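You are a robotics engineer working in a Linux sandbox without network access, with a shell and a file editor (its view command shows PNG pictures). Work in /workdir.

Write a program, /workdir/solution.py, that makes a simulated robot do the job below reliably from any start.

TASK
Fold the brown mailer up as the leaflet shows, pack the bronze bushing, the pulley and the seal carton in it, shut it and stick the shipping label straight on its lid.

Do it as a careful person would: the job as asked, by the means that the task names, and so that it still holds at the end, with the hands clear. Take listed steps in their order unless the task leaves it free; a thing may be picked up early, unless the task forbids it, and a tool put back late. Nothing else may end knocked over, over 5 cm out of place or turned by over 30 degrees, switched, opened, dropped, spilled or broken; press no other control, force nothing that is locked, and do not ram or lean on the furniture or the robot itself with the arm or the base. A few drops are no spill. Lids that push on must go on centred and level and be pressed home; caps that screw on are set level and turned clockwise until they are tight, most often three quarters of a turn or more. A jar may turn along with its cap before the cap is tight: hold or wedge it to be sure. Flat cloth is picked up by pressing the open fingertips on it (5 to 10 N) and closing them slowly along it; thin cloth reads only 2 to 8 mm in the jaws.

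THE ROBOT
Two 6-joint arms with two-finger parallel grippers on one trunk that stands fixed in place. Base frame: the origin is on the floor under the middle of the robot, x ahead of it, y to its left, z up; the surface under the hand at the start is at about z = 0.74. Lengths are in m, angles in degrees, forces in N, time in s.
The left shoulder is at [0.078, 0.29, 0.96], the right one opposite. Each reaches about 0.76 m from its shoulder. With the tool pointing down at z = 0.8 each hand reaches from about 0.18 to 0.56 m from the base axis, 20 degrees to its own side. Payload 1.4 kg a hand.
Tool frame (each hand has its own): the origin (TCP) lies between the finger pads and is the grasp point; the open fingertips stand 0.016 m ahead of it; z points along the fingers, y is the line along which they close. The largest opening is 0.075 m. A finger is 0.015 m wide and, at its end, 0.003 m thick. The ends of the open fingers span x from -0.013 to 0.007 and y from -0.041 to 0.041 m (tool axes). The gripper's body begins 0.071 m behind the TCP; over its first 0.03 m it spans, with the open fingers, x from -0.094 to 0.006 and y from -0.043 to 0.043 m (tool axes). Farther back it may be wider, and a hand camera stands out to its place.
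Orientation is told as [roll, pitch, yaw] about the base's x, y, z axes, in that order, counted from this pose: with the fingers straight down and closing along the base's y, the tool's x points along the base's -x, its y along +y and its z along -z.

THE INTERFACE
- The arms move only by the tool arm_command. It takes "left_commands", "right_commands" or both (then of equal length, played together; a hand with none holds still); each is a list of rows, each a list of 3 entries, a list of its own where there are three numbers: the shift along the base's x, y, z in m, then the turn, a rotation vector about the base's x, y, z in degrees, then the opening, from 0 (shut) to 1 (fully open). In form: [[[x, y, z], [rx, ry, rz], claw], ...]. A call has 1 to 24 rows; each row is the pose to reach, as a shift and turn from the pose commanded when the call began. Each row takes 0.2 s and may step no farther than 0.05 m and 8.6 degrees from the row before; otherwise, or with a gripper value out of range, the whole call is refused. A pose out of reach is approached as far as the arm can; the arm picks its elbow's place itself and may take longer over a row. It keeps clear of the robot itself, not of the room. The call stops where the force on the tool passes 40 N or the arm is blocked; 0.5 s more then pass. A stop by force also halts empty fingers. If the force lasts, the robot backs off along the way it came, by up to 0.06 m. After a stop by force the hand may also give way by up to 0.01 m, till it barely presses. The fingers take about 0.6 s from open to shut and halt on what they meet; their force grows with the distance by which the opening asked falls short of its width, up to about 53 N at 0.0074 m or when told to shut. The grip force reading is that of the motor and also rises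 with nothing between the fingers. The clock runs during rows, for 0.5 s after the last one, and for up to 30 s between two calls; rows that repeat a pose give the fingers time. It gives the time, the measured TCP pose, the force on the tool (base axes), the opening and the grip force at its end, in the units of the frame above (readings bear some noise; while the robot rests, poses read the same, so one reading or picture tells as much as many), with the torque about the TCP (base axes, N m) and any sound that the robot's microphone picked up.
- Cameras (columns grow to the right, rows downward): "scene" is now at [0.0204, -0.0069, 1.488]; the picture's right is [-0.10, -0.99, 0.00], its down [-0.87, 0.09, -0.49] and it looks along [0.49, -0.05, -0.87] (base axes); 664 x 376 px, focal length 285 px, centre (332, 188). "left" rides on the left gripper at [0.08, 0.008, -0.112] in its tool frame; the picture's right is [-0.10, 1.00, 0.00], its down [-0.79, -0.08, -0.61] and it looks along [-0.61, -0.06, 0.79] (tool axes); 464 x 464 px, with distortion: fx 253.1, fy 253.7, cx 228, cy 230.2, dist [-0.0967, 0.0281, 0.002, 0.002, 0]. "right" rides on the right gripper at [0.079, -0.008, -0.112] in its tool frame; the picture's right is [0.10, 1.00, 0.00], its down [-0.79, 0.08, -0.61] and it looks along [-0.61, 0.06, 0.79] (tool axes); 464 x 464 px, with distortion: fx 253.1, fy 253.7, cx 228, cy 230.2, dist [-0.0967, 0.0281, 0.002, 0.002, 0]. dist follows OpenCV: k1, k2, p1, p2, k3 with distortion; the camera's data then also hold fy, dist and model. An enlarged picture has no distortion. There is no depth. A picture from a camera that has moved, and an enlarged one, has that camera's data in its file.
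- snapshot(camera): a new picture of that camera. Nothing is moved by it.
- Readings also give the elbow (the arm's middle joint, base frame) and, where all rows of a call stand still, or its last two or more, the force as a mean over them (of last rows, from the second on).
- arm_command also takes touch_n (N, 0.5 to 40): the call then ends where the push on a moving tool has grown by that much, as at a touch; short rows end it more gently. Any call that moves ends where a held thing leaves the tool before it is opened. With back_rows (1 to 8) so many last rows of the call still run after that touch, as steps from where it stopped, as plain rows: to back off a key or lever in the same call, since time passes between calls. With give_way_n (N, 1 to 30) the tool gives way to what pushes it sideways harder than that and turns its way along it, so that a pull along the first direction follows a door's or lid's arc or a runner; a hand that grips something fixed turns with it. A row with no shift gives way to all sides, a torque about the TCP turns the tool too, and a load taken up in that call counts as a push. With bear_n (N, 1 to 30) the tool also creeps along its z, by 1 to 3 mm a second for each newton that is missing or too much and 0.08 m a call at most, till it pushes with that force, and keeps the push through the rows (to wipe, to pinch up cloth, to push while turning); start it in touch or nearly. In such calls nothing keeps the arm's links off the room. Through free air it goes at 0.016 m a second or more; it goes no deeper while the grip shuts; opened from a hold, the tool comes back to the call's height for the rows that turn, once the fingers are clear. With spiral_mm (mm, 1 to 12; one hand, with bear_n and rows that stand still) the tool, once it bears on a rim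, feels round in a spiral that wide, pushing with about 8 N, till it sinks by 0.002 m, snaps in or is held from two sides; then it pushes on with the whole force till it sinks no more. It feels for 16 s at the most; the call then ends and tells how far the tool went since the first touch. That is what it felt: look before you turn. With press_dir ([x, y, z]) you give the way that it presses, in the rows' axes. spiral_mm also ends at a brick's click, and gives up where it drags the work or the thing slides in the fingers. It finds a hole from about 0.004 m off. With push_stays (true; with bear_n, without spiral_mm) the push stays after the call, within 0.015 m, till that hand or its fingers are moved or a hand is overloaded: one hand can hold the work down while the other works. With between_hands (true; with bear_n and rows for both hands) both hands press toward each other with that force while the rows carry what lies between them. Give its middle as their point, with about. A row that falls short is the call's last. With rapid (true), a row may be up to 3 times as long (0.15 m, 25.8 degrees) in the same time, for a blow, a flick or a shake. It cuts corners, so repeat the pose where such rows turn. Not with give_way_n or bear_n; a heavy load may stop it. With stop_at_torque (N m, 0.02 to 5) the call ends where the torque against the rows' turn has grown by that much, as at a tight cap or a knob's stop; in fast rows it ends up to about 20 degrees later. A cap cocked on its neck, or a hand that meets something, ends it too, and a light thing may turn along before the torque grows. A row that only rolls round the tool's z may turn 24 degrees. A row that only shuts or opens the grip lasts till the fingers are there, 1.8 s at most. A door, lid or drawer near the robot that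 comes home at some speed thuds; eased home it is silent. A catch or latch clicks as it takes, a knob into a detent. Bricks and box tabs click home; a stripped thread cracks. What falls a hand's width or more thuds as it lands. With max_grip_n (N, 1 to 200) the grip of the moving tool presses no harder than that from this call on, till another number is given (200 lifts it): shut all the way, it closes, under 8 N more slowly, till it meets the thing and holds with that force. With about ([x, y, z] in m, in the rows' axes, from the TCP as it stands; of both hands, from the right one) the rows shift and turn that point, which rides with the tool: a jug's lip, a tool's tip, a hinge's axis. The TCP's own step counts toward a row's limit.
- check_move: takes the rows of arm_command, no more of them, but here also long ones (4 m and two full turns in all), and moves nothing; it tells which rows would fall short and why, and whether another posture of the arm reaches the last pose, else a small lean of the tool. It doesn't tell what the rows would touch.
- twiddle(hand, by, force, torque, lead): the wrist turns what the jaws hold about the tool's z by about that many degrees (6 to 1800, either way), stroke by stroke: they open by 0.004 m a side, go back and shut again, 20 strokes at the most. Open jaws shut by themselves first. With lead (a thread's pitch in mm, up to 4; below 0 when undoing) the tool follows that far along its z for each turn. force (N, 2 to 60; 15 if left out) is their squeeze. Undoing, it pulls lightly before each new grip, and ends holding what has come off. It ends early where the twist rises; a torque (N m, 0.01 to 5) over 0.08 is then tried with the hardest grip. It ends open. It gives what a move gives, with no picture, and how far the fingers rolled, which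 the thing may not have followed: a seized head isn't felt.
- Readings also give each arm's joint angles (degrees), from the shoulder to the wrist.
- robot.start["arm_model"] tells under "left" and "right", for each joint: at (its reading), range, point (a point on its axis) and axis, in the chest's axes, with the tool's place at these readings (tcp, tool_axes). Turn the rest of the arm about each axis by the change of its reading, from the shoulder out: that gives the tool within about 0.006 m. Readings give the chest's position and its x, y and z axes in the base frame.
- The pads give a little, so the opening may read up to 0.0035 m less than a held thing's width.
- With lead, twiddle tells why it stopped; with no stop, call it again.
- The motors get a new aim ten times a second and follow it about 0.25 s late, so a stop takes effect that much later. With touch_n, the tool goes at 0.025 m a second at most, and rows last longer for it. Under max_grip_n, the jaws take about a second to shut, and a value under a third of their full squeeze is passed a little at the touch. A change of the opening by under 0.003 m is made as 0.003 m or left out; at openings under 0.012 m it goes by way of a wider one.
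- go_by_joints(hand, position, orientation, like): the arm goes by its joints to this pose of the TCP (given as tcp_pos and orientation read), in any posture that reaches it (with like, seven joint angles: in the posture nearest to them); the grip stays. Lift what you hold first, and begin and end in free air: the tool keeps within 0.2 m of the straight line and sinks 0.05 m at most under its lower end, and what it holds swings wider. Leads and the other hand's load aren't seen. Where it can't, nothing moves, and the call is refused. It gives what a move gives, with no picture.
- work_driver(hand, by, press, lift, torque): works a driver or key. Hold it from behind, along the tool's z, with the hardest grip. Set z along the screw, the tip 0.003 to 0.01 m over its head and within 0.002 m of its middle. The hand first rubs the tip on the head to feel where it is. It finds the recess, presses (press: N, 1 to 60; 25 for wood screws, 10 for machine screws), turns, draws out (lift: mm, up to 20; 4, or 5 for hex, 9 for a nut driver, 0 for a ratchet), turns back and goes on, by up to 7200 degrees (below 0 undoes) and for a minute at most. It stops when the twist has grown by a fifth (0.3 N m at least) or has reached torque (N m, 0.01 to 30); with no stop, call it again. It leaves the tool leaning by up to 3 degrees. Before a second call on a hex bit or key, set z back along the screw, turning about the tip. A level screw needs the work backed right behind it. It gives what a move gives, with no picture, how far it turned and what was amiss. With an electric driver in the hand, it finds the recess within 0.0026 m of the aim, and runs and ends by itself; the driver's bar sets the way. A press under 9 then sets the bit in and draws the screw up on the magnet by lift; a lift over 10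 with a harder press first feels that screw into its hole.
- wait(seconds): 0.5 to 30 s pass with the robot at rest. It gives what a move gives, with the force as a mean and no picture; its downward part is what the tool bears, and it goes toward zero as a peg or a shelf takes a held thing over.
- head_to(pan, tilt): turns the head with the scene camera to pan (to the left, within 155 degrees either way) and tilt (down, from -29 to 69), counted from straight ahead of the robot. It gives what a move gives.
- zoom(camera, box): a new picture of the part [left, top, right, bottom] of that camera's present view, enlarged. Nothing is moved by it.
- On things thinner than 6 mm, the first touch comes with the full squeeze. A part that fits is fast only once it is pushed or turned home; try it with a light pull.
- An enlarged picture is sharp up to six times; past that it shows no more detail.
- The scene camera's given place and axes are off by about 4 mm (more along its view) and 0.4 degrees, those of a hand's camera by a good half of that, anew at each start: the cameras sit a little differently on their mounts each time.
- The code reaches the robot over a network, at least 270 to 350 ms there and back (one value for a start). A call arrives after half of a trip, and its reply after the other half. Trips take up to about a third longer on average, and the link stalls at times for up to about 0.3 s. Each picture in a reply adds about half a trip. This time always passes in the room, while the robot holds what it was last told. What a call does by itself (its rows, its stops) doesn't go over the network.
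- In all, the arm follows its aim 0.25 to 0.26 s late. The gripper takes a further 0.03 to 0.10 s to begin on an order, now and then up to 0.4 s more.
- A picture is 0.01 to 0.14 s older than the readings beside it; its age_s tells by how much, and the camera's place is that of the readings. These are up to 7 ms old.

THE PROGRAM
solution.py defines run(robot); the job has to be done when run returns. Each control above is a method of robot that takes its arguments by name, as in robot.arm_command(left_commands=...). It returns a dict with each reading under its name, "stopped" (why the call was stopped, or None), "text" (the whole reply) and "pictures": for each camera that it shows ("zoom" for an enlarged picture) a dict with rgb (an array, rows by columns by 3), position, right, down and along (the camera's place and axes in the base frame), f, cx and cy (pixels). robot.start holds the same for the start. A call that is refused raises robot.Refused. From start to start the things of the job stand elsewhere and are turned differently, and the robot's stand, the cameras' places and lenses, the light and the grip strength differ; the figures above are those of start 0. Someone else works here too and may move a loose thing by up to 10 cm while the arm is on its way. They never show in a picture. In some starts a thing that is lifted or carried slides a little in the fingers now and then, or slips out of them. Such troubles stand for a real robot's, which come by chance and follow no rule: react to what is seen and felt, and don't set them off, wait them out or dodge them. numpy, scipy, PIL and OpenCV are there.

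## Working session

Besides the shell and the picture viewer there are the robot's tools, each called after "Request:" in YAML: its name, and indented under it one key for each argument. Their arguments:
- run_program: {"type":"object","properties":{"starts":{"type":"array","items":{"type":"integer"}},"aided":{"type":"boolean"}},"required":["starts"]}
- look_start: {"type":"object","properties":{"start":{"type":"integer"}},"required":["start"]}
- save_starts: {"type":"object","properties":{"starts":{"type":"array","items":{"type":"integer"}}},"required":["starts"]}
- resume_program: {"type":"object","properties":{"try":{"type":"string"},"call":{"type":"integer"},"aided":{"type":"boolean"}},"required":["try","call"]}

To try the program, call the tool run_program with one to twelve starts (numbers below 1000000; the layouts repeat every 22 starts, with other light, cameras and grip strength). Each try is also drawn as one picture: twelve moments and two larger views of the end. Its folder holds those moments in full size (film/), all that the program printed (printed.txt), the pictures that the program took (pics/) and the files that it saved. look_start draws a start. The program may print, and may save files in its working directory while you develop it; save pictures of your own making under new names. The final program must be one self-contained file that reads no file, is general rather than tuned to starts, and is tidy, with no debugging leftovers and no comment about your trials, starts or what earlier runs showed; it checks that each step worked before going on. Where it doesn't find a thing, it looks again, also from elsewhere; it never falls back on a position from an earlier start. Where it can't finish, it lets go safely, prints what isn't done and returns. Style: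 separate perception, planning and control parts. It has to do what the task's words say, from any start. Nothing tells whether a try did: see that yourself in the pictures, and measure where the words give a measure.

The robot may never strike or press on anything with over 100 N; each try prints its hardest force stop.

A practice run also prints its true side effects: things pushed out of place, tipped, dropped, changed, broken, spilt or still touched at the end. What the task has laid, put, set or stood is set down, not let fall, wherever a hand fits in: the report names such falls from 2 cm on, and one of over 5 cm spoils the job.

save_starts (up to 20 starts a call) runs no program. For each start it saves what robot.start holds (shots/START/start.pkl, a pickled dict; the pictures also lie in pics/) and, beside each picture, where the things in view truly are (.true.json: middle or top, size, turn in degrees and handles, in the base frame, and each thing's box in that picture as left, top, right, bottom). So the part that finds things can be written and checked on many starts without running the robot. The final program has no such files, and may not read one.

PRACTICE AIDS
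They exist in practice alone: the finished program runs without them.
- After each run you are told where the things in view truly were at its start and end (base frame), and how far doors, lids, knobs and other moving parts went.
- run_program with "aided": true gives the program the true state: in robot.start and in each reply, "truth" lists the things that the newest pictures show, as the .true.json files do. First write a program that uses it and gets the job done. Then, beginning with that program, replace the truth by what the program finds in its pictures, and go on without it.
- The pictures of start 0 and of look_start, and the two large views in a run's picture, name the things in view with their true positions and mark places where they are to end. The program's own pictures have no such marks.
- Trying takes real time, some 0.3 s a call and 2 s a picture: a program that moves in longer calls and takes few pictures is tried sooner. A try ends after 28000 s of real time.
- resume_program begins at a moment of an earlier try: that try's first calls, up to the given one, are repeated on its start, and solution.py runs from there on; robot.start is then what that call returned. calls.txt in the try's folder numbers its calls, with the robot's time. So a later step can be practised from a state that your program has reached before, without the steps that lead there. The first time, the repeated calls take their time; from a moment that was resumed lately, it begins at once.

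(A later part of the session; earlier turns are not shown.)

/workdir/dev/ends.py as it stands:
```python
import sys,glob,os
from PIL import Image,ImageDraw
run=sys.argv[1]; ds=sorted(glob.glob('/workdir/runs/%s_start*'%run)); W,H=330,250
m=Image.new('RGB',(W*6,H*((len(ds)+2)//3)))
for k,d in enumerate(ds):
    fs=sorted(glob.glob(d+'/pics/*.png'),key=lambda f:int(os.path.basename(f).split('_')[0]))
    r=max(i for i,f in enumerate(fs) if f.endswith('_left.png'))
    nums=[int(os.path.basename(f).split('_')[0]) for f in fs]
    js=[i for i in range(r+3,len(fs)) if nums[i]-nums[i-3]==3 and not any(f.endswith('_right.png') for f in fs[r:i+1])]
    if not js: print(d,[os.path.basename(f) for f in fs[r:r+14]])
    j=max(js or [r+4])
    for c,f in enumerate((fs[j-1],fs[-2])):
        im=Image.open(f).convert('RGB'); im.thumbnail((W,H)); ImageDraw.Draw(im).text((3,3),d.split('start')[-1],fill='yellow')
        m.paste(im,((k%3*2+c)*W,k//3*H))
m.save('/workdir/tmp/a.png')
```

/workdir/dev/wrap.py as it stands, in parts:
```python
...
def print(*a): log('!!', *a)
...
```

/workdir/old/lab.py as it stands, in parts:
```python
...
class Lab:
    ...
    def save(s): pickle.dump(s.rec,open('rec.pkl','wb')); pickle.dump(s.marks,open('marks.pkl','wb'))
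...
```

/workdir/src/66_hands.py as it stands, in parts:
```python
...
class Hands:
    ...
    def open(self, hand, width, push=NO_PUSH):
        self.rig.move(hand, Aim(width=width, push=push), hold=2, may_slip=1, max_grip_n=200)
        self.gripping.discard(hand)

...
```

```bash
cd /workdir && grep -n "def " src/66_hands.py && sed -n '/def travel/,/def recover/p' src/66_hands.py
```

```text
9:    def __init__(self, rig, planner):
15:    def travel(self, hand, aim, hold=0):
18:    def retire(self):
27:    def enter(self, hand, aims):
34:    def follow(self, hand, aims, stride=1, limit=0.02, step=10 * MM, blocked=np.inf, offset=NO_PUSH):
46:    def press_to(self, hand, aim, way):
56:    def retrace(self, hand, aims, away=None):
62:    def withdraw(self, hand, way, *first):
68:    def hover(self, hand, aim):
71:    def hold_down(self, hand, aim, force):
76:    def relax(self, hand):
80:    def ease(self, hand):
87:    def let_go(self, hand):
91:    def grip(self, hand, force, width=0.0, push=NO_PUSH):
97:    def open(self, hand, width, push=NO_PUSH):
101:    def release(self, hand, width=0.04):
107:    def back_out(self, hand):
119:    def recover(self):
    def travel(self, hand, aim, hold=0):
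        self.rig.swing({hand: self.planner.route(hand, aim, hand in self.gripping)}, hold)

    def retire(self):
        """Take both hands out of the picture, the one that held the work last."""
        for hand in sorted(HANDS, key=lambda hand: hand == self.holder):
            if np.linalg.norm(self.arms[hand].aim().tip - rest_aim(hand).tip) > 0.03:
                self.travel(hand, rest_aim(hand))
            if self.arms[hand].adrift:
                self.rig.resync(hand)
        self.holder = None

    def enter(self, hand, aims):
        """Travel to the first aim and go on through the others to the last, which is next to the card."""
        self.travel(hand, aims[0])
        if len(aims) > 2:
            self.rig.move(hand, *aims[1:-1])
        self.rig.approach(hand, aims[-1])

    def follow(self, hand, aims, stride=1, limit=0.02, step=10 * MM, blocked=np.inf, offset=NO_PUSH):
        """Go through aims, taking out after every few what the soft arm has lagged. Returns the last correction."""
        for start in range(0, len(aims), stride):
            part = aims[start:start + stride]
            self.rig.move(hand, *[aim._replace(tip=aim.tip + offset) for aim in part], step=step, hold=1, may_slip=3)
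            lag = part[-1].tip - self.arms[hand].pose()[0]
            if np.linalg.norm(lag) > blocked:
                raise Failure(f"the {hand} hand is held up")
            offset = offset + 0.7 * lag
            offset = offset * min(1, limit / max(np.linalg.norm(offset), 1e-9))
        return offset

    def press_to(self, hand, aim, way):
        """Push on along a way till the fingertips have got as far as an aim."""
        beyond = 0.0
        for _ in range(4):
            lag = (aim.tip - self.arms[hand].pose()[0]) @ way
            if lag < 1.5 * MM or beyond > 0.02:
                return
            beyond += lag
            self.rig.move(hand, aim._replace(tip=aim.tip + beyond * way), step=4 * MM, hold=2)

    def retrace(self, hand, aims, away=None):
        """Go back through aims without pushing, then away, by default along the tool."""
        aims = [aim._replace(push=NO_PUSH) for aim in aims[::-1]]
        self.rig.move(hand, *aims, step=12 * MM, hold=1)
        self.withdraw(hand, -0.06 * aims[-1].axes[:, 2] if away is None else away)

    def withdraw(self, hand, way, *first):
        """After some first aims, go as much of a way as the arm's reach allows."""
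        aim = self.arms[hand].aim()
        shares = [share for share in (1, 0.8, 0.6, 0.4, 0.2) if self.arms[hand].joints_for(aim.tip + share * way, aim.axes) is not None]
        self.rig.move(hand, *first, Aim(aim.tip + max(shares, default=0) * way))

    def hover(self, hand, aim):
        self.travel(hand, clear_of(aim))

    def hold_down(self, hand, aim, force):
        self.holder = hand
        self.rig.move(hand, raised(aim, 7 * MM), hold=1)
        self.rig.move(hand, aim, Aim(push=-force * UP), step=4 * MM, hold=1)

    def relax(self, hand):
        """Stop pushing, and stay where the fingertips have got to."""
        self.rig.move(hand, Aim(self.arms[hand].pose()[0]), hold=2, may_slip=3)

    def ease(self, hand):
        """Take the sideways strain out of a hand that presses on something, so that it drags nothing as it leaves."""
        arm = self.arms[hand]
        aim = arm.aim()
        tip, axes = arm.pose()
        return [Aim(tip, axes, None, aim.push), Aim(tip, axes, None, aim.push), Aim(), Aim(tip + 8 * MM * UP)]

    def let_go(self, hand):
        aim = self.arms[hand].aim()
        self.withdraw(hand, clear_of(aim).tip - aim.tip, *self.ease(hand))

    def grip(self, hand, force, width=0.0, push=NO_PUSH):
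        """Shut the fingers with a force. Returns their opening."""
        self.gripping.add(hand)
        self.rig.move(hand, Aim(width=width, push=push), hold=8, max_grip_n=force)
        return self.arms[hand].width

    def open(self, hand, width, push=NO_PUSH):
        self.rig.move(hand, Aim(width=width, push=push), hold=2, may_slip=1, max_grip_n=200)
        self.gripping.discard(hand)

    def release(self, hand, width=0.04):
        """Stop pushing, open the fingers and draw them back."""
        self.relax(hand)
        self.open(hand, width)
        self.withdraw(hand, -0.06 * self.arms[hand].aim().axes[:, 2])

    def back_out(self, hand):
        """Get a hand clear of the work from wherever it has come to be. Returns whether it could be moved."""
        aim = Aim(*self.arms[hand].pose())
        if aim.tip[2] > TABLE_Z + 0.2:
            return True
        aside = aim._replace(axes=turn([SIGN[hand], 0, 0], 12) @ aim.axes)  # with the wrist away from the other arm
        for way in ([raised(drawn_back(aim, 0.06), 0.015)], [raised(aim, 0.05)], [aside, raised(aside, 0.07)]):
            with contextlib.suppress(Failure):
                self.rig.move(hand, aim, *way, hold=1)
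                return True
        return False

    def recover(self):
```

```bash
cd /workdir && cat dev/probe.py; sed -n 225,256p runs/134_start710/calls.txt | cut -c1-260; ls runs/134_start710; cat runs/134_start710/printed.txt | tail -20
```

```text
import numpy as np
def run(robot):
    print(robot.start.get("text"))
    for box in BOXES:
        r = robot.zoom(camera="scene", box=box)
    for t in r.get("truth") or []:
        print({k: v for k, v in t.items() if k != "box"})
    robot.snapshot(camera=HAND)
    robot.snapshot(camera="scene")
225 495.4 s zoom
226 497.3 s arm_command
227 499.7 s arm_command
228 500.0 s zoom
229 504.4 s arm_command
230 505.8 s arm_command
231 507.7 s arm_command
232 508.9 s arm_command
233 511.1 s arm_command
234 516.8 s arm_command
235 518.5 s arm_command
236 521.1 s arm_command
237 522.5 s arm_command
238 524.1 s arm_command
239 525.8 s arm_command
240 527.4 s arm_command
241 529.3 s arm_command
242 531.0 s arm_command
243 532.5 s arm_command
244 535.4 s wait
245 542.3 s wait
246 547.0 s arm_command
247 548.7 s arm_command
248 551.8 s arm_command
249 554.9 s arm_command
250 560.5 s arm_command
251 563.3 s arm_command
252 563.6 s zoom
253 565.8 s zoom
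254 569.2 s arm_command
255 570.6 s wait
256 571.7 s go_by_joints
calls.txt
film
film.png
pics
printed.txt
solution.py
Trouble with the front wall: stopped in row 2 (left hand): the force on the tool passed its limit at 40 N (the readings are from after the stop); the commanded pose is now the measured one
Stopped: the mailer does not look as it should. Not done: folding the front and back walls, folding the ears, rolling the side walls, folding the tuck flap and the wings, packing the parts, shutting the lid, sticking the label on.
```

```bash
cd /workdir && sed -n '/def raise_back_wall/,/def raise_front_wall/p' src/70_steps.py | head -120; sed -n '/def route/,/def hold/p' src/62_strokes.py | head -120
```

```text
    def raise_back_wall(self):
        if self.mailer.angles["back wall"] < 25:
            self.drag_to(stand_for_walls(self.belief), 0.02, 5)
        spots = [(x, -24) for x in (-20, 0, 20)]
        phases = self.held_stroke("left", back_wall_touches, spots, 20, [{"back wall": 160, "lid": -58}])
        rest = {"back wall": 92, "lid": -23, "tuck flap": 20, "left back ear": -38, "right back ear": -40}
        self.raise_wall("left", "back wall", phases, rest, self.mailer.way(-0.07, 0, 0.01))

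    def raise_front_wall(self):
    def route(self, hand, aim, low=False):
        """Aims between which the arm can swing joint by joint from where it is to another aim; with a load, low ones."""
        arm, mailers = self.arms[hand], [self.belief.mailer(), self.belief.mailer(self.belief.seen)]
        here, width = arm.aim(), max(aim.width or 0.0, arm.width)
        start, goal = arm.row.wanted, arm.joints_for(aim.tip, aim.axes)
        if goal is None:
            raise Failure(f"the {hand} hand cannot reach {np.round(aim.tip, 3)}")

        def rate(joints):
            tips, axes = arm.poses(joints)
            apart = np.minimum(np.linalg.norm(tips - here.tip, axis=1), np.linalg.norm(tips - aim.tip, axis=1))
            costs = self.costs(hand, tips, axes, width, mailers, leeway=np.clip(0.25 * apart, 0.002, 0.03))[0]
            return np.clip(costs - 1.5, 0, 500) + low * np.maximum(tips[:, 2] - max(here.tip[2], aim.tip[2]) - 0.04, 0) / 0.1

        def edge_cost(first, second):
            return rate(np.linspace(first, second, 3 + int(np.abs(second - first).max() / (4 * DEG)))[1:-1]).sum()

        if edge_cost(start, goal) < 0.3:
            return [aim]
        handy = [ready_aim(hand)] + [shifted(end, far) for end in (here, aim)
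                                     for shifted in (raised, drawn_back) for far in (0.04, 0.08, 0.14)]
        handy = np.array([arm.postures(point.tip, point.axes) for point in handy])
        random = np.random.default_rng(0)
        scattered = start + random.uniform(size=(200, 1)) * (goal - start) + random.normal(size=(200, 6)) * [18, 20, 22, 22, 22, 12] * DEG
        handy, scattered = (joints[arm.chain.margin(joints) > 6] for joints in (handy, scattered))
        postures = np.vstack([start, goal, handy, scattered[rate(scattered) <= 0.3 * low][:40]])
        tips, axes = arm.poses(postures)
        return [Aim(tips[number], axes[number], aim.width) for number in cheapest_path(postures, edge_cost)[1:-1]] + [aim]


def cheapest_path(postures, edge_cost, patience=150):
    """The numbers of the postures on the best way from the first to the second; edges are rated as they come up."""
    weights = 0.3 + cdist(postures, postures, "chebyshev") / (40 * DEG)
    rated = np.zeros(weights.shape, bool)
    while True:
        before = dijkstra(np.where(rated | (rated.sum() < 2 * patience), weights, np.inf), indices=0, return_predecessors=True)[1]
        path = [1]
        while path[0] != 0:
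            path.insert(0, before[path[0]])
        unrated = [(a, b) for a, b in zip(path, path[1:]) if not rated[a, b]]
        if not unrated:
            return path
        for a, b in unrated:
            weights[a, b] = weights[b, a] = weights[a, b] + edge_cost(postures[a], postures[b])
            rated[a, b] = rated[b, a] = True
```

```bash
cd /workdir && (cat dev/probe.py; echo 'BOXES=[[180,60,520,310]]; HAND="right"') > solution.py && sed -i 's|    r=max(i for i,f in enumerate(fs) if f.endswith(._left.png.))|    r=max([i for i,f in enumerate(fs) if f.endswith("_left.png")] or [0])|; s|    j=max(js or \[r+4\])|    j=min(max(js or [r+4]),len(fs)-1)|' dev/ends.py && python3 dev/ends.py 134
```

```text
/workdir/runs/134_start710 ['122_left.png', '143_zoom.png', '144_zoom.png', '148_zoom.png', '152_zoom.png', '155_zoom.png', '164_zoom.png', '168_zoom.png', '178_zoom.png', '182_zoom.png', '183_zoom.png', '193_zoom.png', '198_zoom.png', '200_zoom.png']
```

Request:
resume_program:
  try: "134_start710"
  call: 249
  aided: true

```text
start 710: the program ran to its end; ended at 557 s after 3 calls; force stops 1, the hardest at 40 N; side effects: mp box is still touched; picture: runs/136_start710/film.png
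truly, at the start (base frame, m): brown mailer middle [0.545, 0.022, 0.741], turned 80.0 degrees; bronze bushing middle [0.336, 0.26, 0.749], turned -6.0 degrees; brown mailer inside top [0.541, 0.022, 0.743], turned 80.0 degrees; pulley middle [0.624, 0.362, 0.748], turned 3.0 degrees; seal carton middle [0.437, 0.252, 0.748], turned 59.0 degrees; shipping label middle [0.448, -0.389, 0.815], turned -59.0 degrees; brown mailer left lid wing middle [0.365, -0.054, 0.741], turned to 0.0 degrees (shut 90.0, open 0.0); brown mailer tuck flap middle [0.307, 0.063, 0.741], turned to -0.0 degrees (shut 90.0, open 0.0); brown mailer lid middle [0.383, 0.05, 0.741], turned to -0.0 degrees (shut 90.0, open 0.0); brown mailer left back ear middle [0.446, -0.075, 0.741], turned to 0.0 degrees (shut 90.0, open 0.0); brown mailer back wall middle [0.463, 0.036, 0.741], turned to -0.0 degrees (shut 90.0, open 0.0); brown mailer left wall top middle [0.518, -0.136, 0.741], turned to -0.0 degrees (shut 90.0, open 0.0); brown mailer left outer wall middle [0.524, -0.102, 0.741], turned to -0.0 degrees (shut 90.0, open 0.0); brown mailer left inner wall middle [0.512, -0.169, 0.741], turned to -0.0 degrees (shut 90.0, open 0.0); brown mailer right lid wing middle [0.401, 0.153, 0.741], turned to 0.0 degrees (shut 90.0, open 0.0); brown mailer right back ear middle [0.484, 0.146, 0.741], turned to 0.0 degrees (shut 90.0, open 0.0)
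truly, at the end (base frame, m): brown mailer middle [0.378, 0.021, 0.785], turned -60.0 degrees; bronze bushing middle [0.495, 0.501, 0.749], turned 44.0 degrees; brown mailer inside top [0.382, 0.023, 0.786], turned -60.0 degrees; pulley middle [0.321, 0.532, 0.748], turned 85.0 degrees; seal carton middle [0.408, 0.531, 0.748], turned 162.0 degrees; brown mailer front wall middle [0.307, -0.017, 0.798], turned to 23.6 degrees (shut 90.0, open 0.0); brown mailer back wall middle [0.418, 0.052, 0.815], turned to 93.3 degrees (shut 90.0, open 0.0); brown mailer right front ear middle [0.363, -0.111, 0.823], turned to 0.0 degrees (shut 90.0, open 0.0); brown mailer right outer wall middle [0.439, -0.085, 0.813], turned to 0.0 degrees (shut 90.0, open 0.0); brown mailer right back ear middle [0.483, -0.033, 0.838], turned to -38.5 degrees (shut 90.0, open 0.0); brown mailer lid middle [0.417, 0.071, 0.893], turned to -14.3 degrees (shut 90.0, open 0.0); brown mailer right wall top middle [0.456, -0.115, 0.82], turned to 0.4 degrees (shut 90.0, open 0.0); brown mailer left front ear middle [0.254, 0.079, 0.773], turned to 0.0 degrees (shut 90.0, open 0.0); brown mailer left outer wall middle [0.317, 0.127, 0.759], turned to 2.3 degrees (shut 90.0, open 0.0); brown mailer right lid wing middle [0.468, -0.018, 0.917], turned to 1.1 degrees (shut 90.0, open 0.0); brown mailer left back ear middle [0.377, 0.15, 0.79], turned to -35.5 degrees (shut 90.0, open 0.0)
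truly, parts that move: brown mailer left lid wing turns from 90 (shut) to 0 (open) degrees: 0 at the start, 0 to 6.7 on the way, 1.4 at the end; brown mailer tuck flap turns from 90 (shut) to 0 (open) degrees: -0 at the start, -0 to 54 on the way, 25.6 at the end; brown mailer lid turns from 90 (shut) to 0 (open) degrees: -0 at the start, -36.4 to 13.5 on the way, -14.3 at the end; brown mailer left back ear turns from 90 (shut) to 0 (open) degrees: 0 at the start, -63.4 to 0.1 on the way, -35.5 at the end; brown mailer back wall turns from 90 (shut) to 0 (open) degrees: -0 at the start, -0 to 158 on the way, 93.3 at the end; brown mailer left wall top turns from 90 (shut) to 0 (open) degrees: -0 at the start, -0 to 0.8 on the way, 0.8 at the end; brown mailer left outer wall turns from 90 (shut) to 0 (open) degrees: -0 at the start, -0 to 2.3 on the way, 2.3 at the end; brown mailer left inner wall turns from 90 (shut) to 0 (open) degrees: -0 at the start, -0 to 0.6 on the way, 0.6 at the end
ize': [0.142, 0.076], 'yaw': -60.0}
{'name': 'pulley', 'centre': [0.321, 0.532, 0.748], 'size': [0.042, 0.042, 0.017], 'yaw': 85.0, 'tilt': 0, 'foot_top_z': [0.74, 0.757]}
{'name': 'seal carton', 'centre': [0.408, 0.531, 0.748], 'size': [0.05, 0.04, 0.017], 'yaw': 162.0, 'tilt': 0, 'foot_top_z': [0.74, 0.757]}
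{'name': 'shipping label', 'centre': [0.448, -0.389, 0.815], 'size': [0.076, 0.07, 0.0], 'yaw': -59.0, 'tilt': 0, 'foot_top_z': [0.815, 0.816]}
{'name': 'brown mailer front wall', 'centre': [0.308, -0.017, 0.798], 'moves': 'turns', 'axis': [-0.49, 0.85, -0.22], 'pivot': [0.334, -0.005, 0.786], 'now': 23.6, 'shut_open': [90.0, 0.0]}
{'name': 'brown mailer back wall', 'centre': [0.418, 0.052, 0.815], 'moves': 'turns', 'axis': [0.49, -0.85, 0.22], 'pivot': [0.423, 0.046, 0.784], 'now': 93.3, 'shut_open': [90.0, 0.0]}
{'name': 'brown mailer right front ear', 'centre': [0.363, -0.111, 0.823], 'handles': [[0.375, -0.124, 0.825]], 'moves': 'turns', 'axis': [-0.84, -0.38, 0.4], 'pivot': [0.35, -0.093, 0.818], 'now': 0.0, 'shut_open': [90.0, 0.0]}
{'name': 'brown mailer right outer wall', 'centre': [0.439, -0.085, 0.813], 'moves': 'turns', 'axis': [-0.87, -0.5, 0.01], 'pivot': [0.424, -0.058, 0.806], 'now': 0.0, 'shut_open': [90.0, 0.0]}
{'name': 'brown mailer right back ear', 'centre': [0.483, -0.033, 0.838], 'handles': [[0.499, -0.039, 0.838]], 'moves': 'turns', 'axis': [0.15, -0.17, -0.97], 'pivot': [0.462, -0.024, 0.836], 'now': -38.5, 'shut_open': [90.0, 0.0]}
{'name': 'brown mailer lid', 'centre': [0.417, 0.071, 0.893], 'moves': 'turns', 'axis': [0.49, -0.85, 0.22], 'pivot': [0.414, 0.057, 0.846], 'now': -14.3, 'shut_open': [90.0, 0.0]}
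{'name': 'brown mailer right wall top', 'centre': [0.456, -0.114, 0.82], 'moves': 'turns', 'axis': [-0.87, -0.5, 0.01], 'pivot': [0.454, -0.111, 0.82], 'now': 0.4, 'shut_open': [90.0, 0.0]}
{'name': 'brown mailer left front ear', 'centre': [0.254, 0.079, 0.773], 'handles': [[0.249, 0.095, 0.768]], 'moves': 'turns', 'axis': [0.84, 0.38, -0.4], 'pivot': [0.263, 0.059, 0.779], 'now': 0.0, 'shut_open': [90.0, 0.0]}
{'name': 'brown mailer left outer wall', 'centre': [0.317, 0.127, 0.759], 'moves': 'turns', 'axis': [0.87, 0.5, -0.01], 'pivot': [0.333, 0.1, 0.764], 'now': 2.3, 'shut_open': [90.0, 0.0]}
{'name': 'brown mailer right lid wing', 'centre': [0.468, -0.018, 0.917], 'handles': [[0.479, -0.034, 0.931]], 'moves': 'turns', 'axis': [-0.07, -0.29, -0.95], 'pivot': [0.457, 0.002, 0.91], 'now': 1.1, 'shut_open': [90.0, 0.0]}
```

```bash
cd /workdir && cp old/final_134.py solution.py; ls runs | tail -3; ls runs/136*/pics
```

```text
134_start728
135_start710
136_start710
293_zoom.json
293_zoom.png
294_right.json
294_right.png
295_scene.json
295_scene.png
```

View /workdir/tmp/a.png

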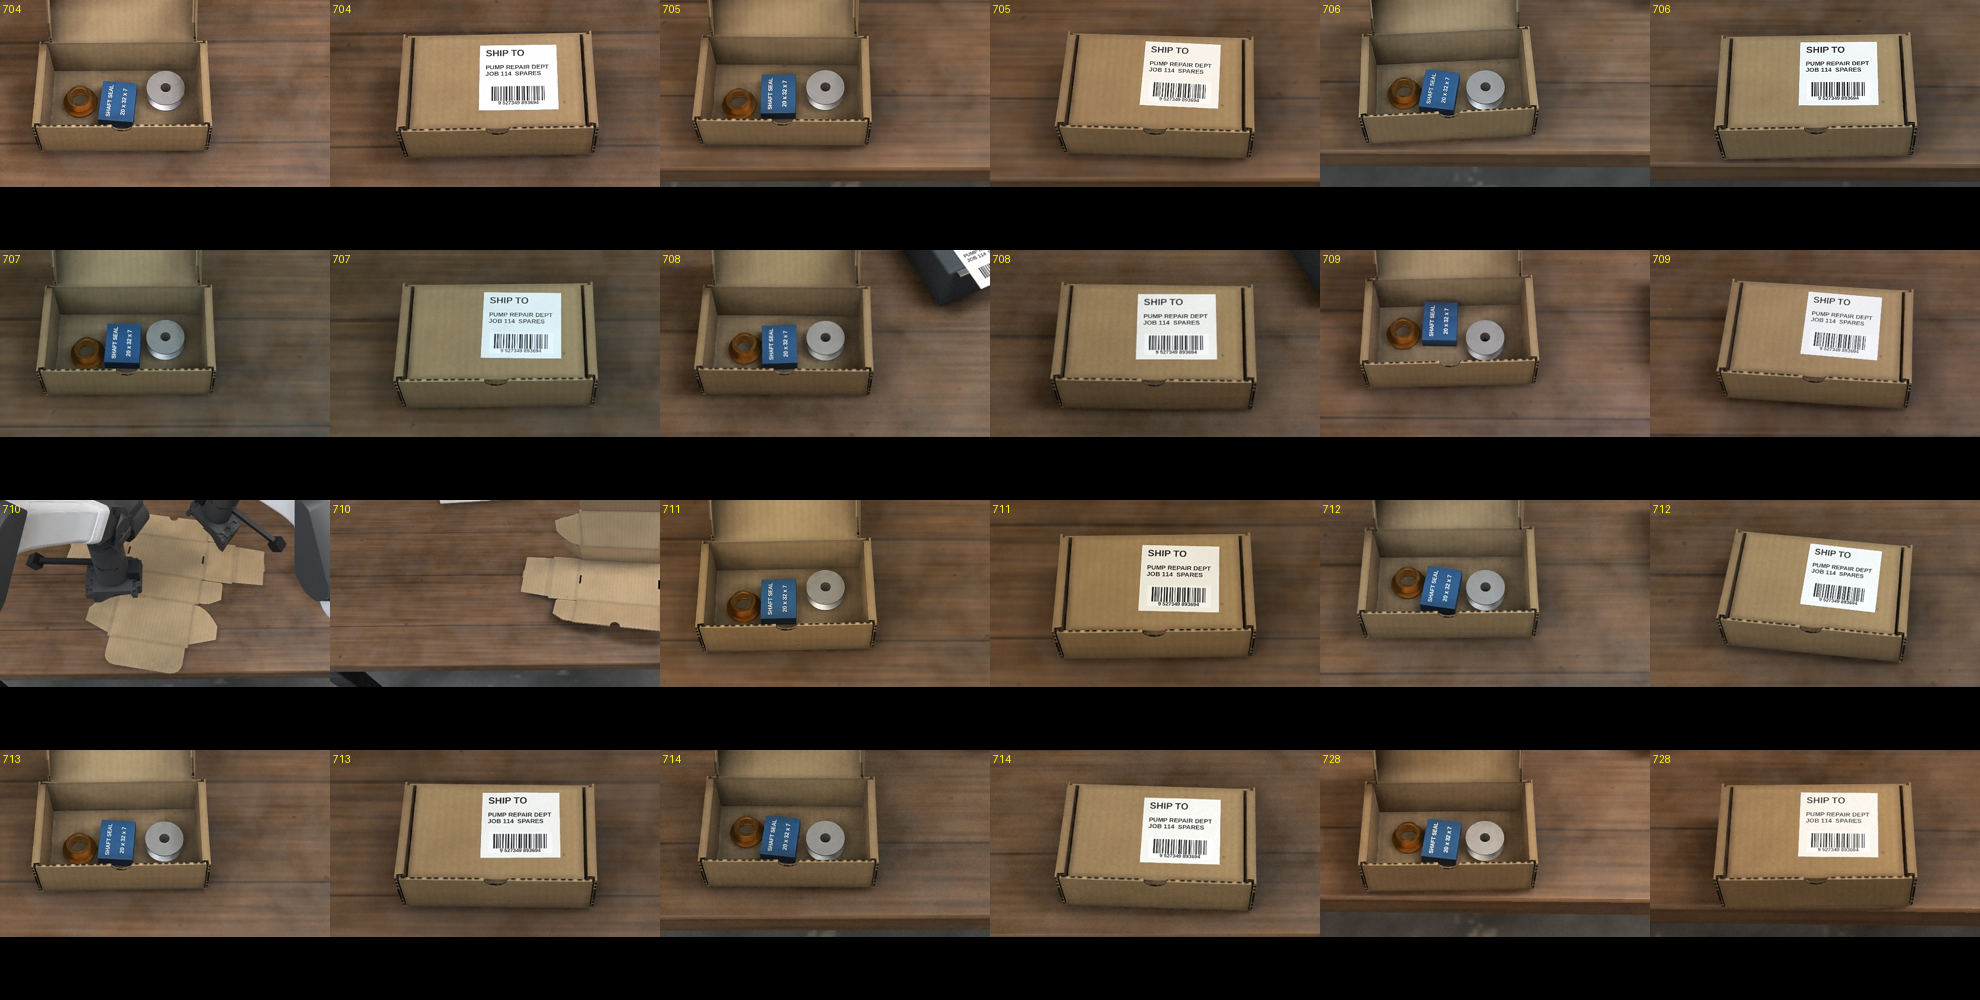

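```bash
cd /workdir && python3 -c "
from PIL import Image
a=Image.open('runs/136_start710/pics/293_zoom.png').convert('RGB');b=Image.open('runs/136_start710/pics/294_right.png').convert('RGB')
a=a.resize((int(a.width*800/a.height),800));b=b.resize((800,800))
m=Image.new('RGB',(a.width+800,800));m.paste(a,(0,0));m.paste(b,(a.width,0));m.save('tmp/a.png')"; head -30 runs/136_start710/printed.txt | cut -c1-220
```

```text
time_s: 554.9
left_tcp_pos: [0.2715, 0.4909, 0.975]
left_orientation: [-2.1, 1.0, 24.8]
left_contact_force: [-0.7, -0.6, -1.4]
left_ft_torque: [0.0, -0.09, -0.02]
left_gripper_width: 0.0
left_gripper_force: 44.0
left_joint angles: [-40.7, 13.4, 0.0, 90.9, 77.2, 88.2, -15.9]
left_elbow: [0.1219, 0.353, 1.217]
right_tcp_pos: [0.3645, -0.0152, 0.7958]
right_orientation: [-42.6, -4.7, 134.7]
right_contact_force: [1.4, 1.3, -2.1]
right_ft_torque: [0.06, 0.0, 0.02]
right_gripper_width: 0.0
right_gripper_force: 45.8
right_joint angles: [48.9, 25.8, 0.0, 139.6, -28.3, 89.4, -83.7]
right_elbow: [0.149, -0.1979, 1.198]
left joints allow a turn about the tool's z of: [100.0, -140.0]
chest position: [-0.0001, 0.0001, 0.96]
chest axes: [[1.0, 0.0, 0.0], [0.0, 1.0, 0.0], [0.0, 0.0, 1.0]]
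head pan, tilt: [0.0, 56.1]
stops so far: 1, the hardest at 40 N
{'name': 'brown mailer', 'centre': [0.378, 0.021, 0.785], 'size': [0.186, 0.103, 0.003], 'yaw': -60.0, 'tilt': 13, 'foot_top_z': [0.762, 0.808]}
{'name': 'bronze bushing', 'centre': [0.495, 0.501, 0.749], 'size': [0.039, 0.039, 0.018], 'yaw': 44.0, 'tilt': 0, 'foot_top_z': [0.74, 0.758]}
{'name': 'brown mailer inside', 'top': [0.382, 0.023, 0.786], 'size': [0.142, 0.076], 'yaw': -60.0}
{'name': 'pulley', 'centre': [0.321, 0.532, 0.748], 'size': [0.042, 0.042, 0.017], 'yaw': 85.0, 'tilt': 0, 'foot_top_z': [0.74, 0.757]}
{'name': 'seal carton', 'centre': [0.408, 0.531, 0.748], 'size': [0.05, 0.04, 0.017], 'yaw': 162.0, 'tilt': 0, 'foot_top_z': [0.74, 0.757]}
{'name': 'shipping label', 'centre': [0.448, -0.389, 0.815], 'size': [0.076, 0.07, 0.0], 'yaw': -59.0, 'tilt': 0, 'foot_top_z': [0.815, 0.816]}
{'name': 'brown mailer front wall', 'centre': [0.308, -0.017, 0.798], 'moves': 'turns', 'axis': [-0.49, 0.85, -0.22], 'pivot': [0.334, -0.005, 0.786], 'now': 23.6, 'shut_open': [90.0, 0.0]}
{'name': 'brown mailer back wall', 'centre': [0.418, 0.052, 0.815], 'moves': 'turns', 'axis': [0.49, -0.85, 0.22], 'pivot': [0.423, 0.046, 0.784], 'now': 93.3, 'shut_open': [90.0, 0.0]}
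```

View /workdir/tmp/a.png

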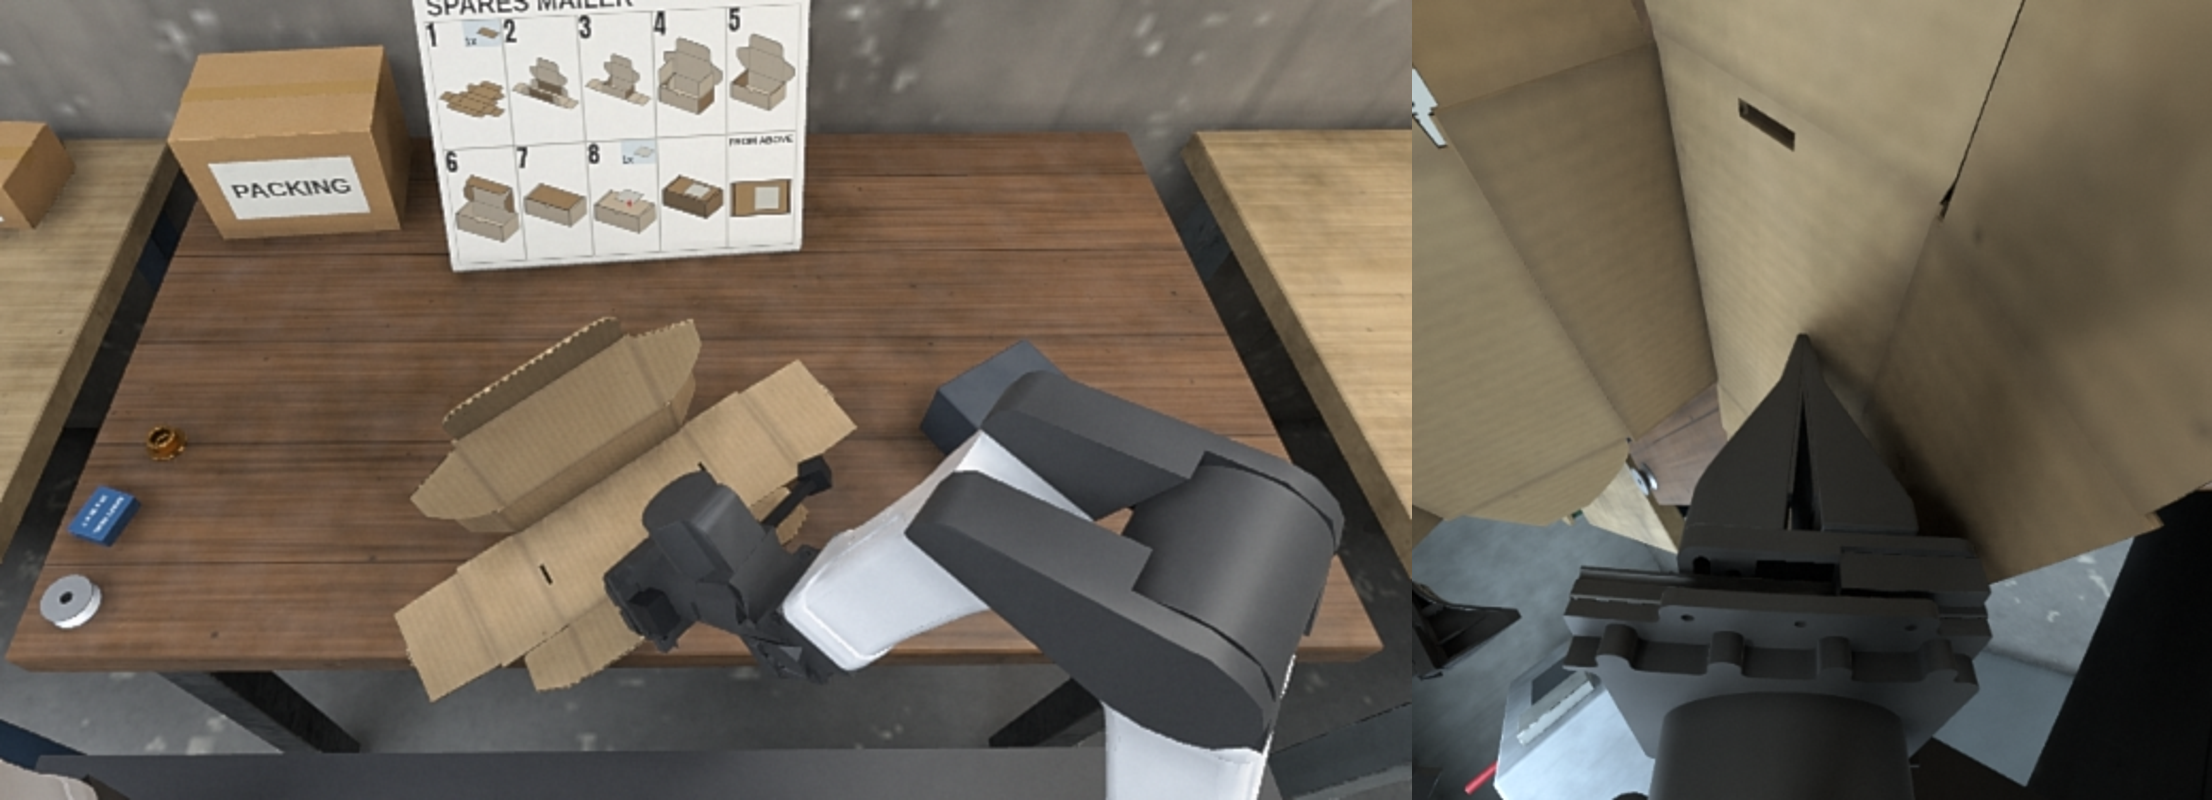

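```bash
cd /workdir && cat > solution.py <<'EOF'
import numpy as np
from scipy.spatial.transform import Rotation as R
def show(robot, tag, zoom=False):
    if zoom:
        robot.zoom(camera="right", box=[270, 250, 390, 370])
    r = robot.snapshot(camera="scene")
    for t in r.get("truth") or []:
        if t["name"] in ("brown mailer", "brown mailer front wall"):
            print(tag, {k: v for k, v in t.items() if k in ("centre", "tilt", "yaw", "now")})
def go(robot, shift, turn=(0, 0, 0), n=6, **kw):
    rows = [[list(np.array(shift) * k / n), list(np.array(turn) * k / n), 0.0] for k in range(1, n + 1)]
    r = robot.arm_command(right_commands=rows + rows[-1:], **kw)
    print("  ", r["right_tcp_pos"], r["right_orientation"], r["right_contact_force"], r["stopped"])
    return r
def run(robot):
    ax = R.from_euler("xyz", robot.start["right_orientation"], degrees=True).as_matrix() @ np.diag([-1, 1, -1])
    z = ax[:, 2]; up = np.array([0, 0, 1.0])
    show(robot, "start", True)
    away = -0.05 * z + 0.02 * up
    go(robot, -away)
    show(robot, "down", True)
    go(robot, away)
    show(robot, "plain lift")
    go(robot, -away - 0.004 * up)
    axis = np.cross(z, -up); axis /= np.linalg.norm(axis)
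    for k in range(3):
        go(robot, [0, 0, 0], 10 * axis, n=3, about=list(0.016 * z))
        z = R.from_rotvec(np.radians(10) * axis).apply(z)
        show(robot, f"upright {10*k+10}", k < 2)
    go(robot, -0.05 * z + 0.024 * up)
    show(robot, "lift after")
EOF
sed -n '/def held_stroke/,/^    def raise_back_wall/p' src/70_steps.py | head -90; grep -n "let_go" src/*.py; sed -n '/    def costs/,/    def route/p' src/62_strokes.py
```

```text
    def held_stroke(self, hand, touches, spots, force, shapes=(), sequel=lambda last: []):
        """Hold the bottom down with the other hand at one of some spots. Returns the aims of a stroke."""
        planner, planned, holder = self.planner, self.mailer, other(hand)
        aims = sum(planner.stroke(hand, touches(planned), planner.idle(holder)), [])
        aim = planner.hold(holder, [planned.at(*spot, 2.8) for spot in spots], force,
                           [planned] + [planned.folded(folds) for folds in shapes], planner.swept(hand, aims + sequel(aims[-1])))
        self.hands.hover(holder, aim)
        self.confirm(planned)
        self.hands.hold_down(holder, aim, force)
        self.eyes.glance()
        return planner.stroke(hand, touches(self.mailer))

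    def bend_up(self, crease):
        """Give a flat flap enough of a bend for a finger to get under it."""
        rig, planned, down = self.rig, self.mailer, -PINCH_FORCE * UP
        hand, pinch = plan_pinch(self.planner, planned, crease)
        self.hands.travel(hand, pinch.hovering())
        self.confirm(planned)
        pinch = pinch._replace(hinge=pinch.hinge + self.mailer.origin - planned.origin)
        wide = min(pinch.length + 0.014, JAW_SPAN)
        inward, level = -pinch.outward * (wide - pinch.length) / 2, self.pinch_tilts.get(crease, -3)
        rig.move(hand, pinch.aim(level, wide, inward + 6 * MM * UP), hold=2)
        rig.settle(hand)
        rig.move(hand, pinch.aim(level, wide, inward), Aim(push=down), step=3 * MM, hold=1)
        before = rig.arms[hand].pose()[0]
        self.belief.expect({crease: 0.42 * (pinch.tilt - 6)})
        width = self.hands.grip(hand, 12, 0.02, down)
        inward = inward + pinch.outward * (wide - width) / 2
        if width < pinch.length - 0.012:
            inner_slid = (rig.arms[hand].pose()[0] - before) @ pinch.outward > 0
            self.pinch_tilts[crease] = level + (5 if inner_slid else -3)
            raise Failure("a finger has slid over the flap")
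        lift = [pinch.aim(tilt, width, inward, down)._replace(width=None) for tilt in np.linspace(level + 3, pinch.tilt, 6)]
        rig.move(hand, *lift, spin=8, hold=1, may_slip=1)
        tip, axes = rig.arms[hand].pose()
        parting = pinch.aim(pinch.tilt, wide).tip - pinch.aim(pinch.tilt, rig.arms[hand].width).tip
        rig.move(hand, Aim(tip + parting, axes, wide, down), step=3 * MM, hold=1, may_slip=2, max_grip_n=200)
        self.hands.gripping.discard(hand)
        rig.move(hand, *self.hands.ease(hand), pinch.leaving())

    def fold_walls(self):
        self.fold("tuck flap", 12, self.bend_up_at, stand_for_tuck(self.belief), 0.025, "tuck flap")
        self.fold("front wall", 10, self.bend_up_at, stand_for_walls(self.belief), 0.015, "front wall")
        self.fold("back wall", 74, self.raise_back_wall)
        self.fold("front wall", 74, self.raise_front_wall)

    def bend_up_at(self, stand, within, crease):
        self.drag_to(stand, within, within / (3 * MM))
        self.bend_up(crease)

    def raise_back_wall(self):
src/66_hands.py:87:    def let_go(self, hand):
src/70_steps.py:264:        self.hands.let_go(other(hand))
src/70_steps.py:283:        self.hands.let_go(other(side))
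src/70_steps.py:294:        self.hands.let_go(other(hand))
src/70_steps.py:341:        hands.let_go(other(side))
src/70_steps.py:479:        self.hands.let_go(hand)
src/70_steps.py:577:        hands.let_go(hand)
src/70_steps.py:588:        self.hands.let_go(hand)
src/70_steps.py:663:        hands.let_go("left")
src/70_steps.py:675:        self.hands.let_go("left")
    def costs(self, hand, tips, axes, width, mailers, others=None, caution=1.0, leeway=0.0):
        """How bad poses are (under 1: good, over 20: unfit), and their joint readings.

        Caution multiplies the room that the hand keeps behind its fingertips; leeway is more room all round, for each pose.
        """
        arm = self.arms[hand]
        others = self.arms[other(hand)].balls() if others is None else others
        joints = arm.postures(tips, axes)
        margins = np.minimum(arm.chain.margin(joints), np.nan_to_num(arm.chain.solve(tips, axes)[:, 2] / DEG) - 22)
        costs, fit = np.full(len(tips), np.inf), margins > 3
        if not fit.any():
            return costs, joints
        shape = hand_balls(width)
        spare, leeway = caution * np.clip(0.12 * (-shape[:, 2] - 4 * MM), 0, 8 * MM), np.broadcast_to(leeway, len(tips))[:, None]
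        costs[fit] = (np.maximum(14 - margins[fit], 0) / 4) ** 2 + 0.5 * (1 + axes[fit, 2, 2])
        balls, links = carried(shape, tips[fit], axes[fit]), arm.chain.link_balls(joints[fit])
        numbers = np.flatnonzero(fit)

        def add(cost):
            """Add to the costs, and drop the poses that have become hopeless."""
            nonlocal numbers, balls, links
            costs[numbers] += cost
            keep = costs[numbers] < 40 + 2 * costs[numbers].min()
            costs[numbers[~keep]] += 1000
            numbers, balls, links = numbers[keep], balls[keep], links[keep]

        def forward():
            return np.concatenate([balls, links[:, :5]], 1)

        def large():
            return np.concatenate([balls[:, shape[:, 3] > 5 * MM], links], 1)

        add(shortfall(balls[..., 2] - balls[..., 3] - 2 * spare / caution - leeway[numbers] - TABLE_Z, 3 * MM)
            + shortfall(room_to_body(forward()), 4 * MM)
            + shortfall(self.belief.table.back - 0.01 - large()[..., 0] - large()[..., 3], 5 * MM)
            + shortfall(np.linalg.norm(links[:, 5:, :3] - balls[:, -1:, :3], axis=2) - 0.085, 5 * MM))
        rods = [ends @ np.swapaxes(axes[numbers], 1, 2) + tips[numbers, None] for ends in hand_rods(width)]
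        add(np.max([shortfall(-m.pierced(*rods), 1.5 * MM) for m in mailers], 0))
        spares = np.r_[spare, [caution * 13 * MM] * 5] + leeway[numbers]
        add(np.max([shortfall(m.distance(forward()[..., :3]) - forward()[..., 3] - spares, 3 * MM) for m in mailers], 0))
        add(shortfall(gaps(padded(large()), padded(others[others[:, 3] > 5 * MM])), 3 * MM))
        add(shortfall(gaps(forward(), self.obstacles()) - np.maximum(leeway[numbers], 12 * MM), 3 * MM))
        return costs, joints

    def choose(self, hand, sequences, shapes, others=None, penalties=0.0):
        """The cost and the number of the best of some sequences of aims, at whose stages the mailer has given shapes."""
        worst = np.zeros(len(sequences))
        for aims, mailers in zip(zip(*sequences), shapes):
            tips, axes, widths, _ = map(np.array, zip(*aims))
            costs, joints = self.costs(hand, tips, axes, widths.max(), mailers, others)
            costs += [strain(CHAINS[hand], q, aim.push) if aim.push.any() and cost < 100 else 0 for aim, q, cost in zip(aims, joints, costs)]
            worst = np.maximum(worst, costs)
        return (worst + penalties).min(), int((worst + penalties).argmin())

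    def stroke(self, hand, phases, others=None):
        """The aims of the best way through the touches, phase by phase."""
        total, postures, history = np.zeros(1), None, []
        for touch in sum(phases, []):
            axes = ATTITUDES if touch.attitudes is None else touch.attitudes
            tips = tips_for(touch, axes)
            costs, joints = self.costs(hand, tips, axes, 0.0, touch.mailers, others)
            best = np.argsort(costs)[:min(500, (costs < 1000).sum())]
            if len(best) == 0:
                raise Failure(f"the {hand} hand finds no way to {np.round(touch.place, 3)}")
            steps = np.zeros((1, len(best))) if postures is None else cdist(postures, joints[best]) / DEG
            steps = (steps / 22) ** 2 + (np.maximum(steps - 28, 0) / 4) ** 2
            ways = total[:, None] + steps
            total, postures = ways.min(0) + costs[best], joints[best]
            history.append((axes[best], ways.argmin(0), costs[best], tips[best], touch))
        aims, worst, index = [], 0.0, total.argmin()
        for axes, before, costs, tips, touch in history[::-1]:
            aims.append(Aim(tips[index], axes[index], 0.0, touch.force * touch.toward))
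            worst, index = max(worst, costs[index]), before[index]
        require_room(hand, worst)
        return [[aims.pop() for _ in phase] for phase in phases]

    def swept(self, hand, aims):
        """The larger balls that an arm fills on its way through aims."""
        arm = self.arms[hand]
        balls = np.vstack([arm.balls(arm.postures(aim.tip, aim.axes), aim.width) for aim in aims])
        return balls[balls[:, 3] > 5 * MM]

    def hold(self, hand, places, force, mailers, others):
        """The best way to hold the card down at one of some places while the other arm works."""
        chain, options = CHAINS[hand], []

        def rate(place, axes, count):
            tips = tips_for(Touch(place, None, -UP), axes)
            costs, joints = self.costs(hand, tips, axes, 0.0, mailers, others, 1.8)
            best = np.argsort(costs)[:min(count, (costs < 1000).sum())]
            ways_up = [share * (0.02 * UP - 0.05 * axes[best, :, 2]) for share in (0.35, 0.7, 1)]
            costs = costs[best] + np.max([self.costs(hand, tips[best] + way, axes[best], 0.0, mailers[:1], None, 1.8)[0]
                                          for way in ways_up], 0)
            for cost, index in zip(costs, best):
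                options.append((cost + strain(chain, joints[index], -force * UP), place, Aim(tips[index], axes[index], 0.0)))
            options.sort(key=lambda option: option[0])

        for place in places:
            rate(place, ATTITUDES[ATTITUDES[:, 2, 2] < -cos(52)], 30)
        for _, place, aim in options[:4]:
            rate(place, NEARBY_TURNS @ aim.axes, 10)
        require_room(hand, options[0][0] if options else np.inf, 600)
        return options[0][2]

    def route(self, hand, aim, low=False):
```

Request:
resume_program:
  try: "134_start710"
  call: 249
  aided: true

```text
start 710: the program ran to its end; ended at 575 s after 18 calls; force stops 0; side effects: none; picture: runs/137_start710/film.png
truly, at the start (base frame, m): brown mailer middle [0.545, 0.022, 0.741], turned 80.0 degrees; bronze bushing middle [0.336, 0.26, 0.749], turned -6.0 degrees; brown mailer inside top [0.541, 0.022, 0.743], turned 80.0 degrees; pulley middle [0.624, 0.362, 0.748], turned 3.0 degrees; seal carton middle [0.437, 0.252, 0.748], turned 59.0 degrees; shipping label middle [0.448, -0.389, 0.815], turned -59.0 degrees; brown mailer left lid wing middle [0.365, -0.054, 0.741], turned to 0.0 degrees (shut 90.0, open 0.0); brown mailer tuck flap middle [0.307, 0.063, 0.741], turned to -0.0 degrees (shut 90.0, open 0.0); brown mailer lid middle [0.383, 0.05, 0.741], turned to -0.0 degrees (shut 90.0, open 0.0); brown mailer left back ear middle [0.446, -0.075, 0.741], turned to 0.0 degrees (shut 90.0, open 0.0); brown mailer back wall middle [0.463, 0.036, 0.741], turned to -0.0 degrees (shut 90.0, open 0.0); brown mailer left wall top middle [0.518, -0.136, 0.741], turned to -0.0 degrees (shut 90.0, open 0.0); brown mailer left outer wall middle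 [0.524, -0.102, 0.741], turned to -0.0 degrees (shut 90.0, open 0.0); brown mailer left inner wall middle [0.512, -0.169, 0.741], turned to -0.0 degrees (shut 90.0, open 0.0); brown mailer right lid wing middle [0.401, 0.153, 0.741], turned to 0.0 degrees (shut 90.0, open 0.0); brown mailer right back ear middle [0.484, 0.146, 0.741], turned to 0.0 degrees (shut 90.0, open 0.0)
truly, at the end (base frame, m): brown mailer middle [0.389, 0.032, 0.741], turned -59.0 degrees; bronze bushing middle [0.495, 0.501, 0.749], turned 44.0 degrees; brown mailer inside top [0.392, 0.034, 0.743], turned -59.0 degrees; pulley middle [0.321, 0.532, 0.748], turned 85.0 degrees; seal carton middle [0.408, 0.531, 0.748], turned 162.0 degrees; shipping label middle [0.448, -0.389, 0.815], turned -59.0 degrees; brown mailer front wall middle [0.32, -0.009, 0.754], turned to 23.4 degrees (shut 90.0, open 0.0); brown mailer back wall middle [0.433, 0.059, 0.773], turned to 90.3 degrees (shut 90.0, open 0.0); brown mailer lid middle [0.443, 0.066, 0.853], turned to -15.0 degrees (shut 90.0, open 0.0); brown mailer right front ear middle [0.38, -0.105, 0.753], turned to -0.0 degrees (shut 90.0, open 0.0); brown mailer right outer wall middle [0.454, -0.074, 0.742], turned to 0.1 degrees (shut 90.0, open 0.0); brown mailer right lid wing middle [0.498, -0.025, 0.853], turned to 1.1 degrees (shut 90.0, open 0.0); brown mailer right back ear middle [0.501, -0.026, 0.772], turned to -38.4 degrees (shut 90.0, open 0.0); brown mailer left front ear middle [0.263, 0.088, 0.753], turned to 0.0 degrees (shut 90.0, open 0.0); brown mailer tuck flap middle [0.45, 0.069, 0.928], turned to 26.1 degrees (shut 90.0, open 0.0); brown mailer left lid wing middle [0.388, 0.155, 0.853], turned to 1.4 degrees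 (shut 90.0, open 0.0)
truly, parts that move: brown mailer left lid wing turns from 90 (shut) to 0 (open) degrees: 0 at the start, 0 to 1.4 on the way, 1.4 at the end; brown mailer tuck flap turns from 90 (shut) to 0 (open) degrees: -0 at the start, -0 to 26.1 on the way, 26.1 at the end; brown mailer lid turns from 90 (shut) to 0 (open) degrees: -0 at the start, -15 to -0 on the way, -15 at the end; brown mailer left back ear turns from 90 (shut) to 0 (open) degrees: 0 at the start, -35.5 to 0 on the way, -35.5 at the end; brown mailer back wall turns from 90 (shut) to 0 (open) degrees: -0 at the start, -0 to 93.3 on the way, 90.3 at the end; brown mailer left wall top turns from 90 (shut) to 0 (open) degrees: -0 at the start, -0 to -0 on the way, -0 at the end; brown mailer left outer wall turns from 90 (shut) to 0 (open) degrees: -0 at the start, -0 to 2.3 on the way, 0.3 at the end; brown mailer left inner wall turns from 90 (shut) to 0 (open) degrees: -0 at the start, -0 to -0 on the way, -0 at the end
start {'centre': [0.378, 0.021, 0.785], 'yaw': -60.0, 'tilt': 13}
start {'centre': [0.308, -0.017, 0.798], 'now': 23.6}
   [0.3837, 0.0074, 0.7472] [-42.3, -4.5, 134.5] [0.0, -2.2, 2.2] None
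down {'centre': [0.38, 0.026, 0.741], 'yaw': -59.0, 'tilt': 0}
down {'centre': [0.311, -0.015, 0.754], 'now': 23.4}
   [0.3669, -0.0134, 0.7981] [-43.3, -4.6, 134.6] [1.4, 1.5, -2.6] None
plain lift {'centre': [0.38, 0.026, 0.741], 'yaw': -59.0, 'tilt': 0}
plain lift {'centre': [0.311, -0.016, 0.754], 'now': 23.4}
   [0.3858, 0.0092, 0.747] [-43.1, -4.4, 134.5] [-1.4, -2.3, 3.7] None
   [0.3964, 0.0206, 0.7485] [-36.6, -3.5, 133.9] [-1.0, 0.5, 0.8] None
upright 10 {'centre': [0.389, 0.033, 0.741], 'yaw': -59.0, 'tilt': 0}
upright 10 {'centre': [0.32, -0.009, 0.754], 'now': 23.4}
   [0.393, 0.0168, 0.7513] [-24.8, -2.1, 133.4] [-1.0, -1.6, 1.5] None
upright 20 {'centre': [0.389, 0.033, 0.741], 'yaw': -59.0, 'tilt': 0}
upright 20 {'centre': [0.321, -0.009, 0.754], 'now': 23.4}
   [0.3964, 0.0205, 0.7533] [-15.8, -1.1, 133.3] [-2.7, -2.6, 1.4] None
upright 30 {'centre': [0.389, 0.033, 0.741], 'yaw': -59.0, 'tilt': 0}
upright 30 {'centre': [0.321, -0.009, 0.754], 'now': 23.4}
   [0.381, 0.0017, 0.804] [-11.5, -0.7, 133.2] [0.3, -0.3, -1.4] None
lift after {'centre': [0.389, 0.032, 0.741], 'yaw': -59.0, 'tilt': 0}
lift after {'centre': [0.32, -0.009, 0.754], 'now': 23.4}
```

```bash
cd /workdir && cp old/final_134.py solution.py; python3 -c "
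from PIL import Image
import glob
fs=sorted(glob.glob('runs/137_start710/pics/*zoom.png'))
m=Image.new('RGB',(480*len(fs),480))
for k,f in enumerate(fs): m.paste(Image.open(f).convert('RGB').resize((480,480)).point(lambda v:int(255*(v/255)**0.5)),(480*k,0))
m.save('tmp/a.png')"
```

```text
(no output)
```

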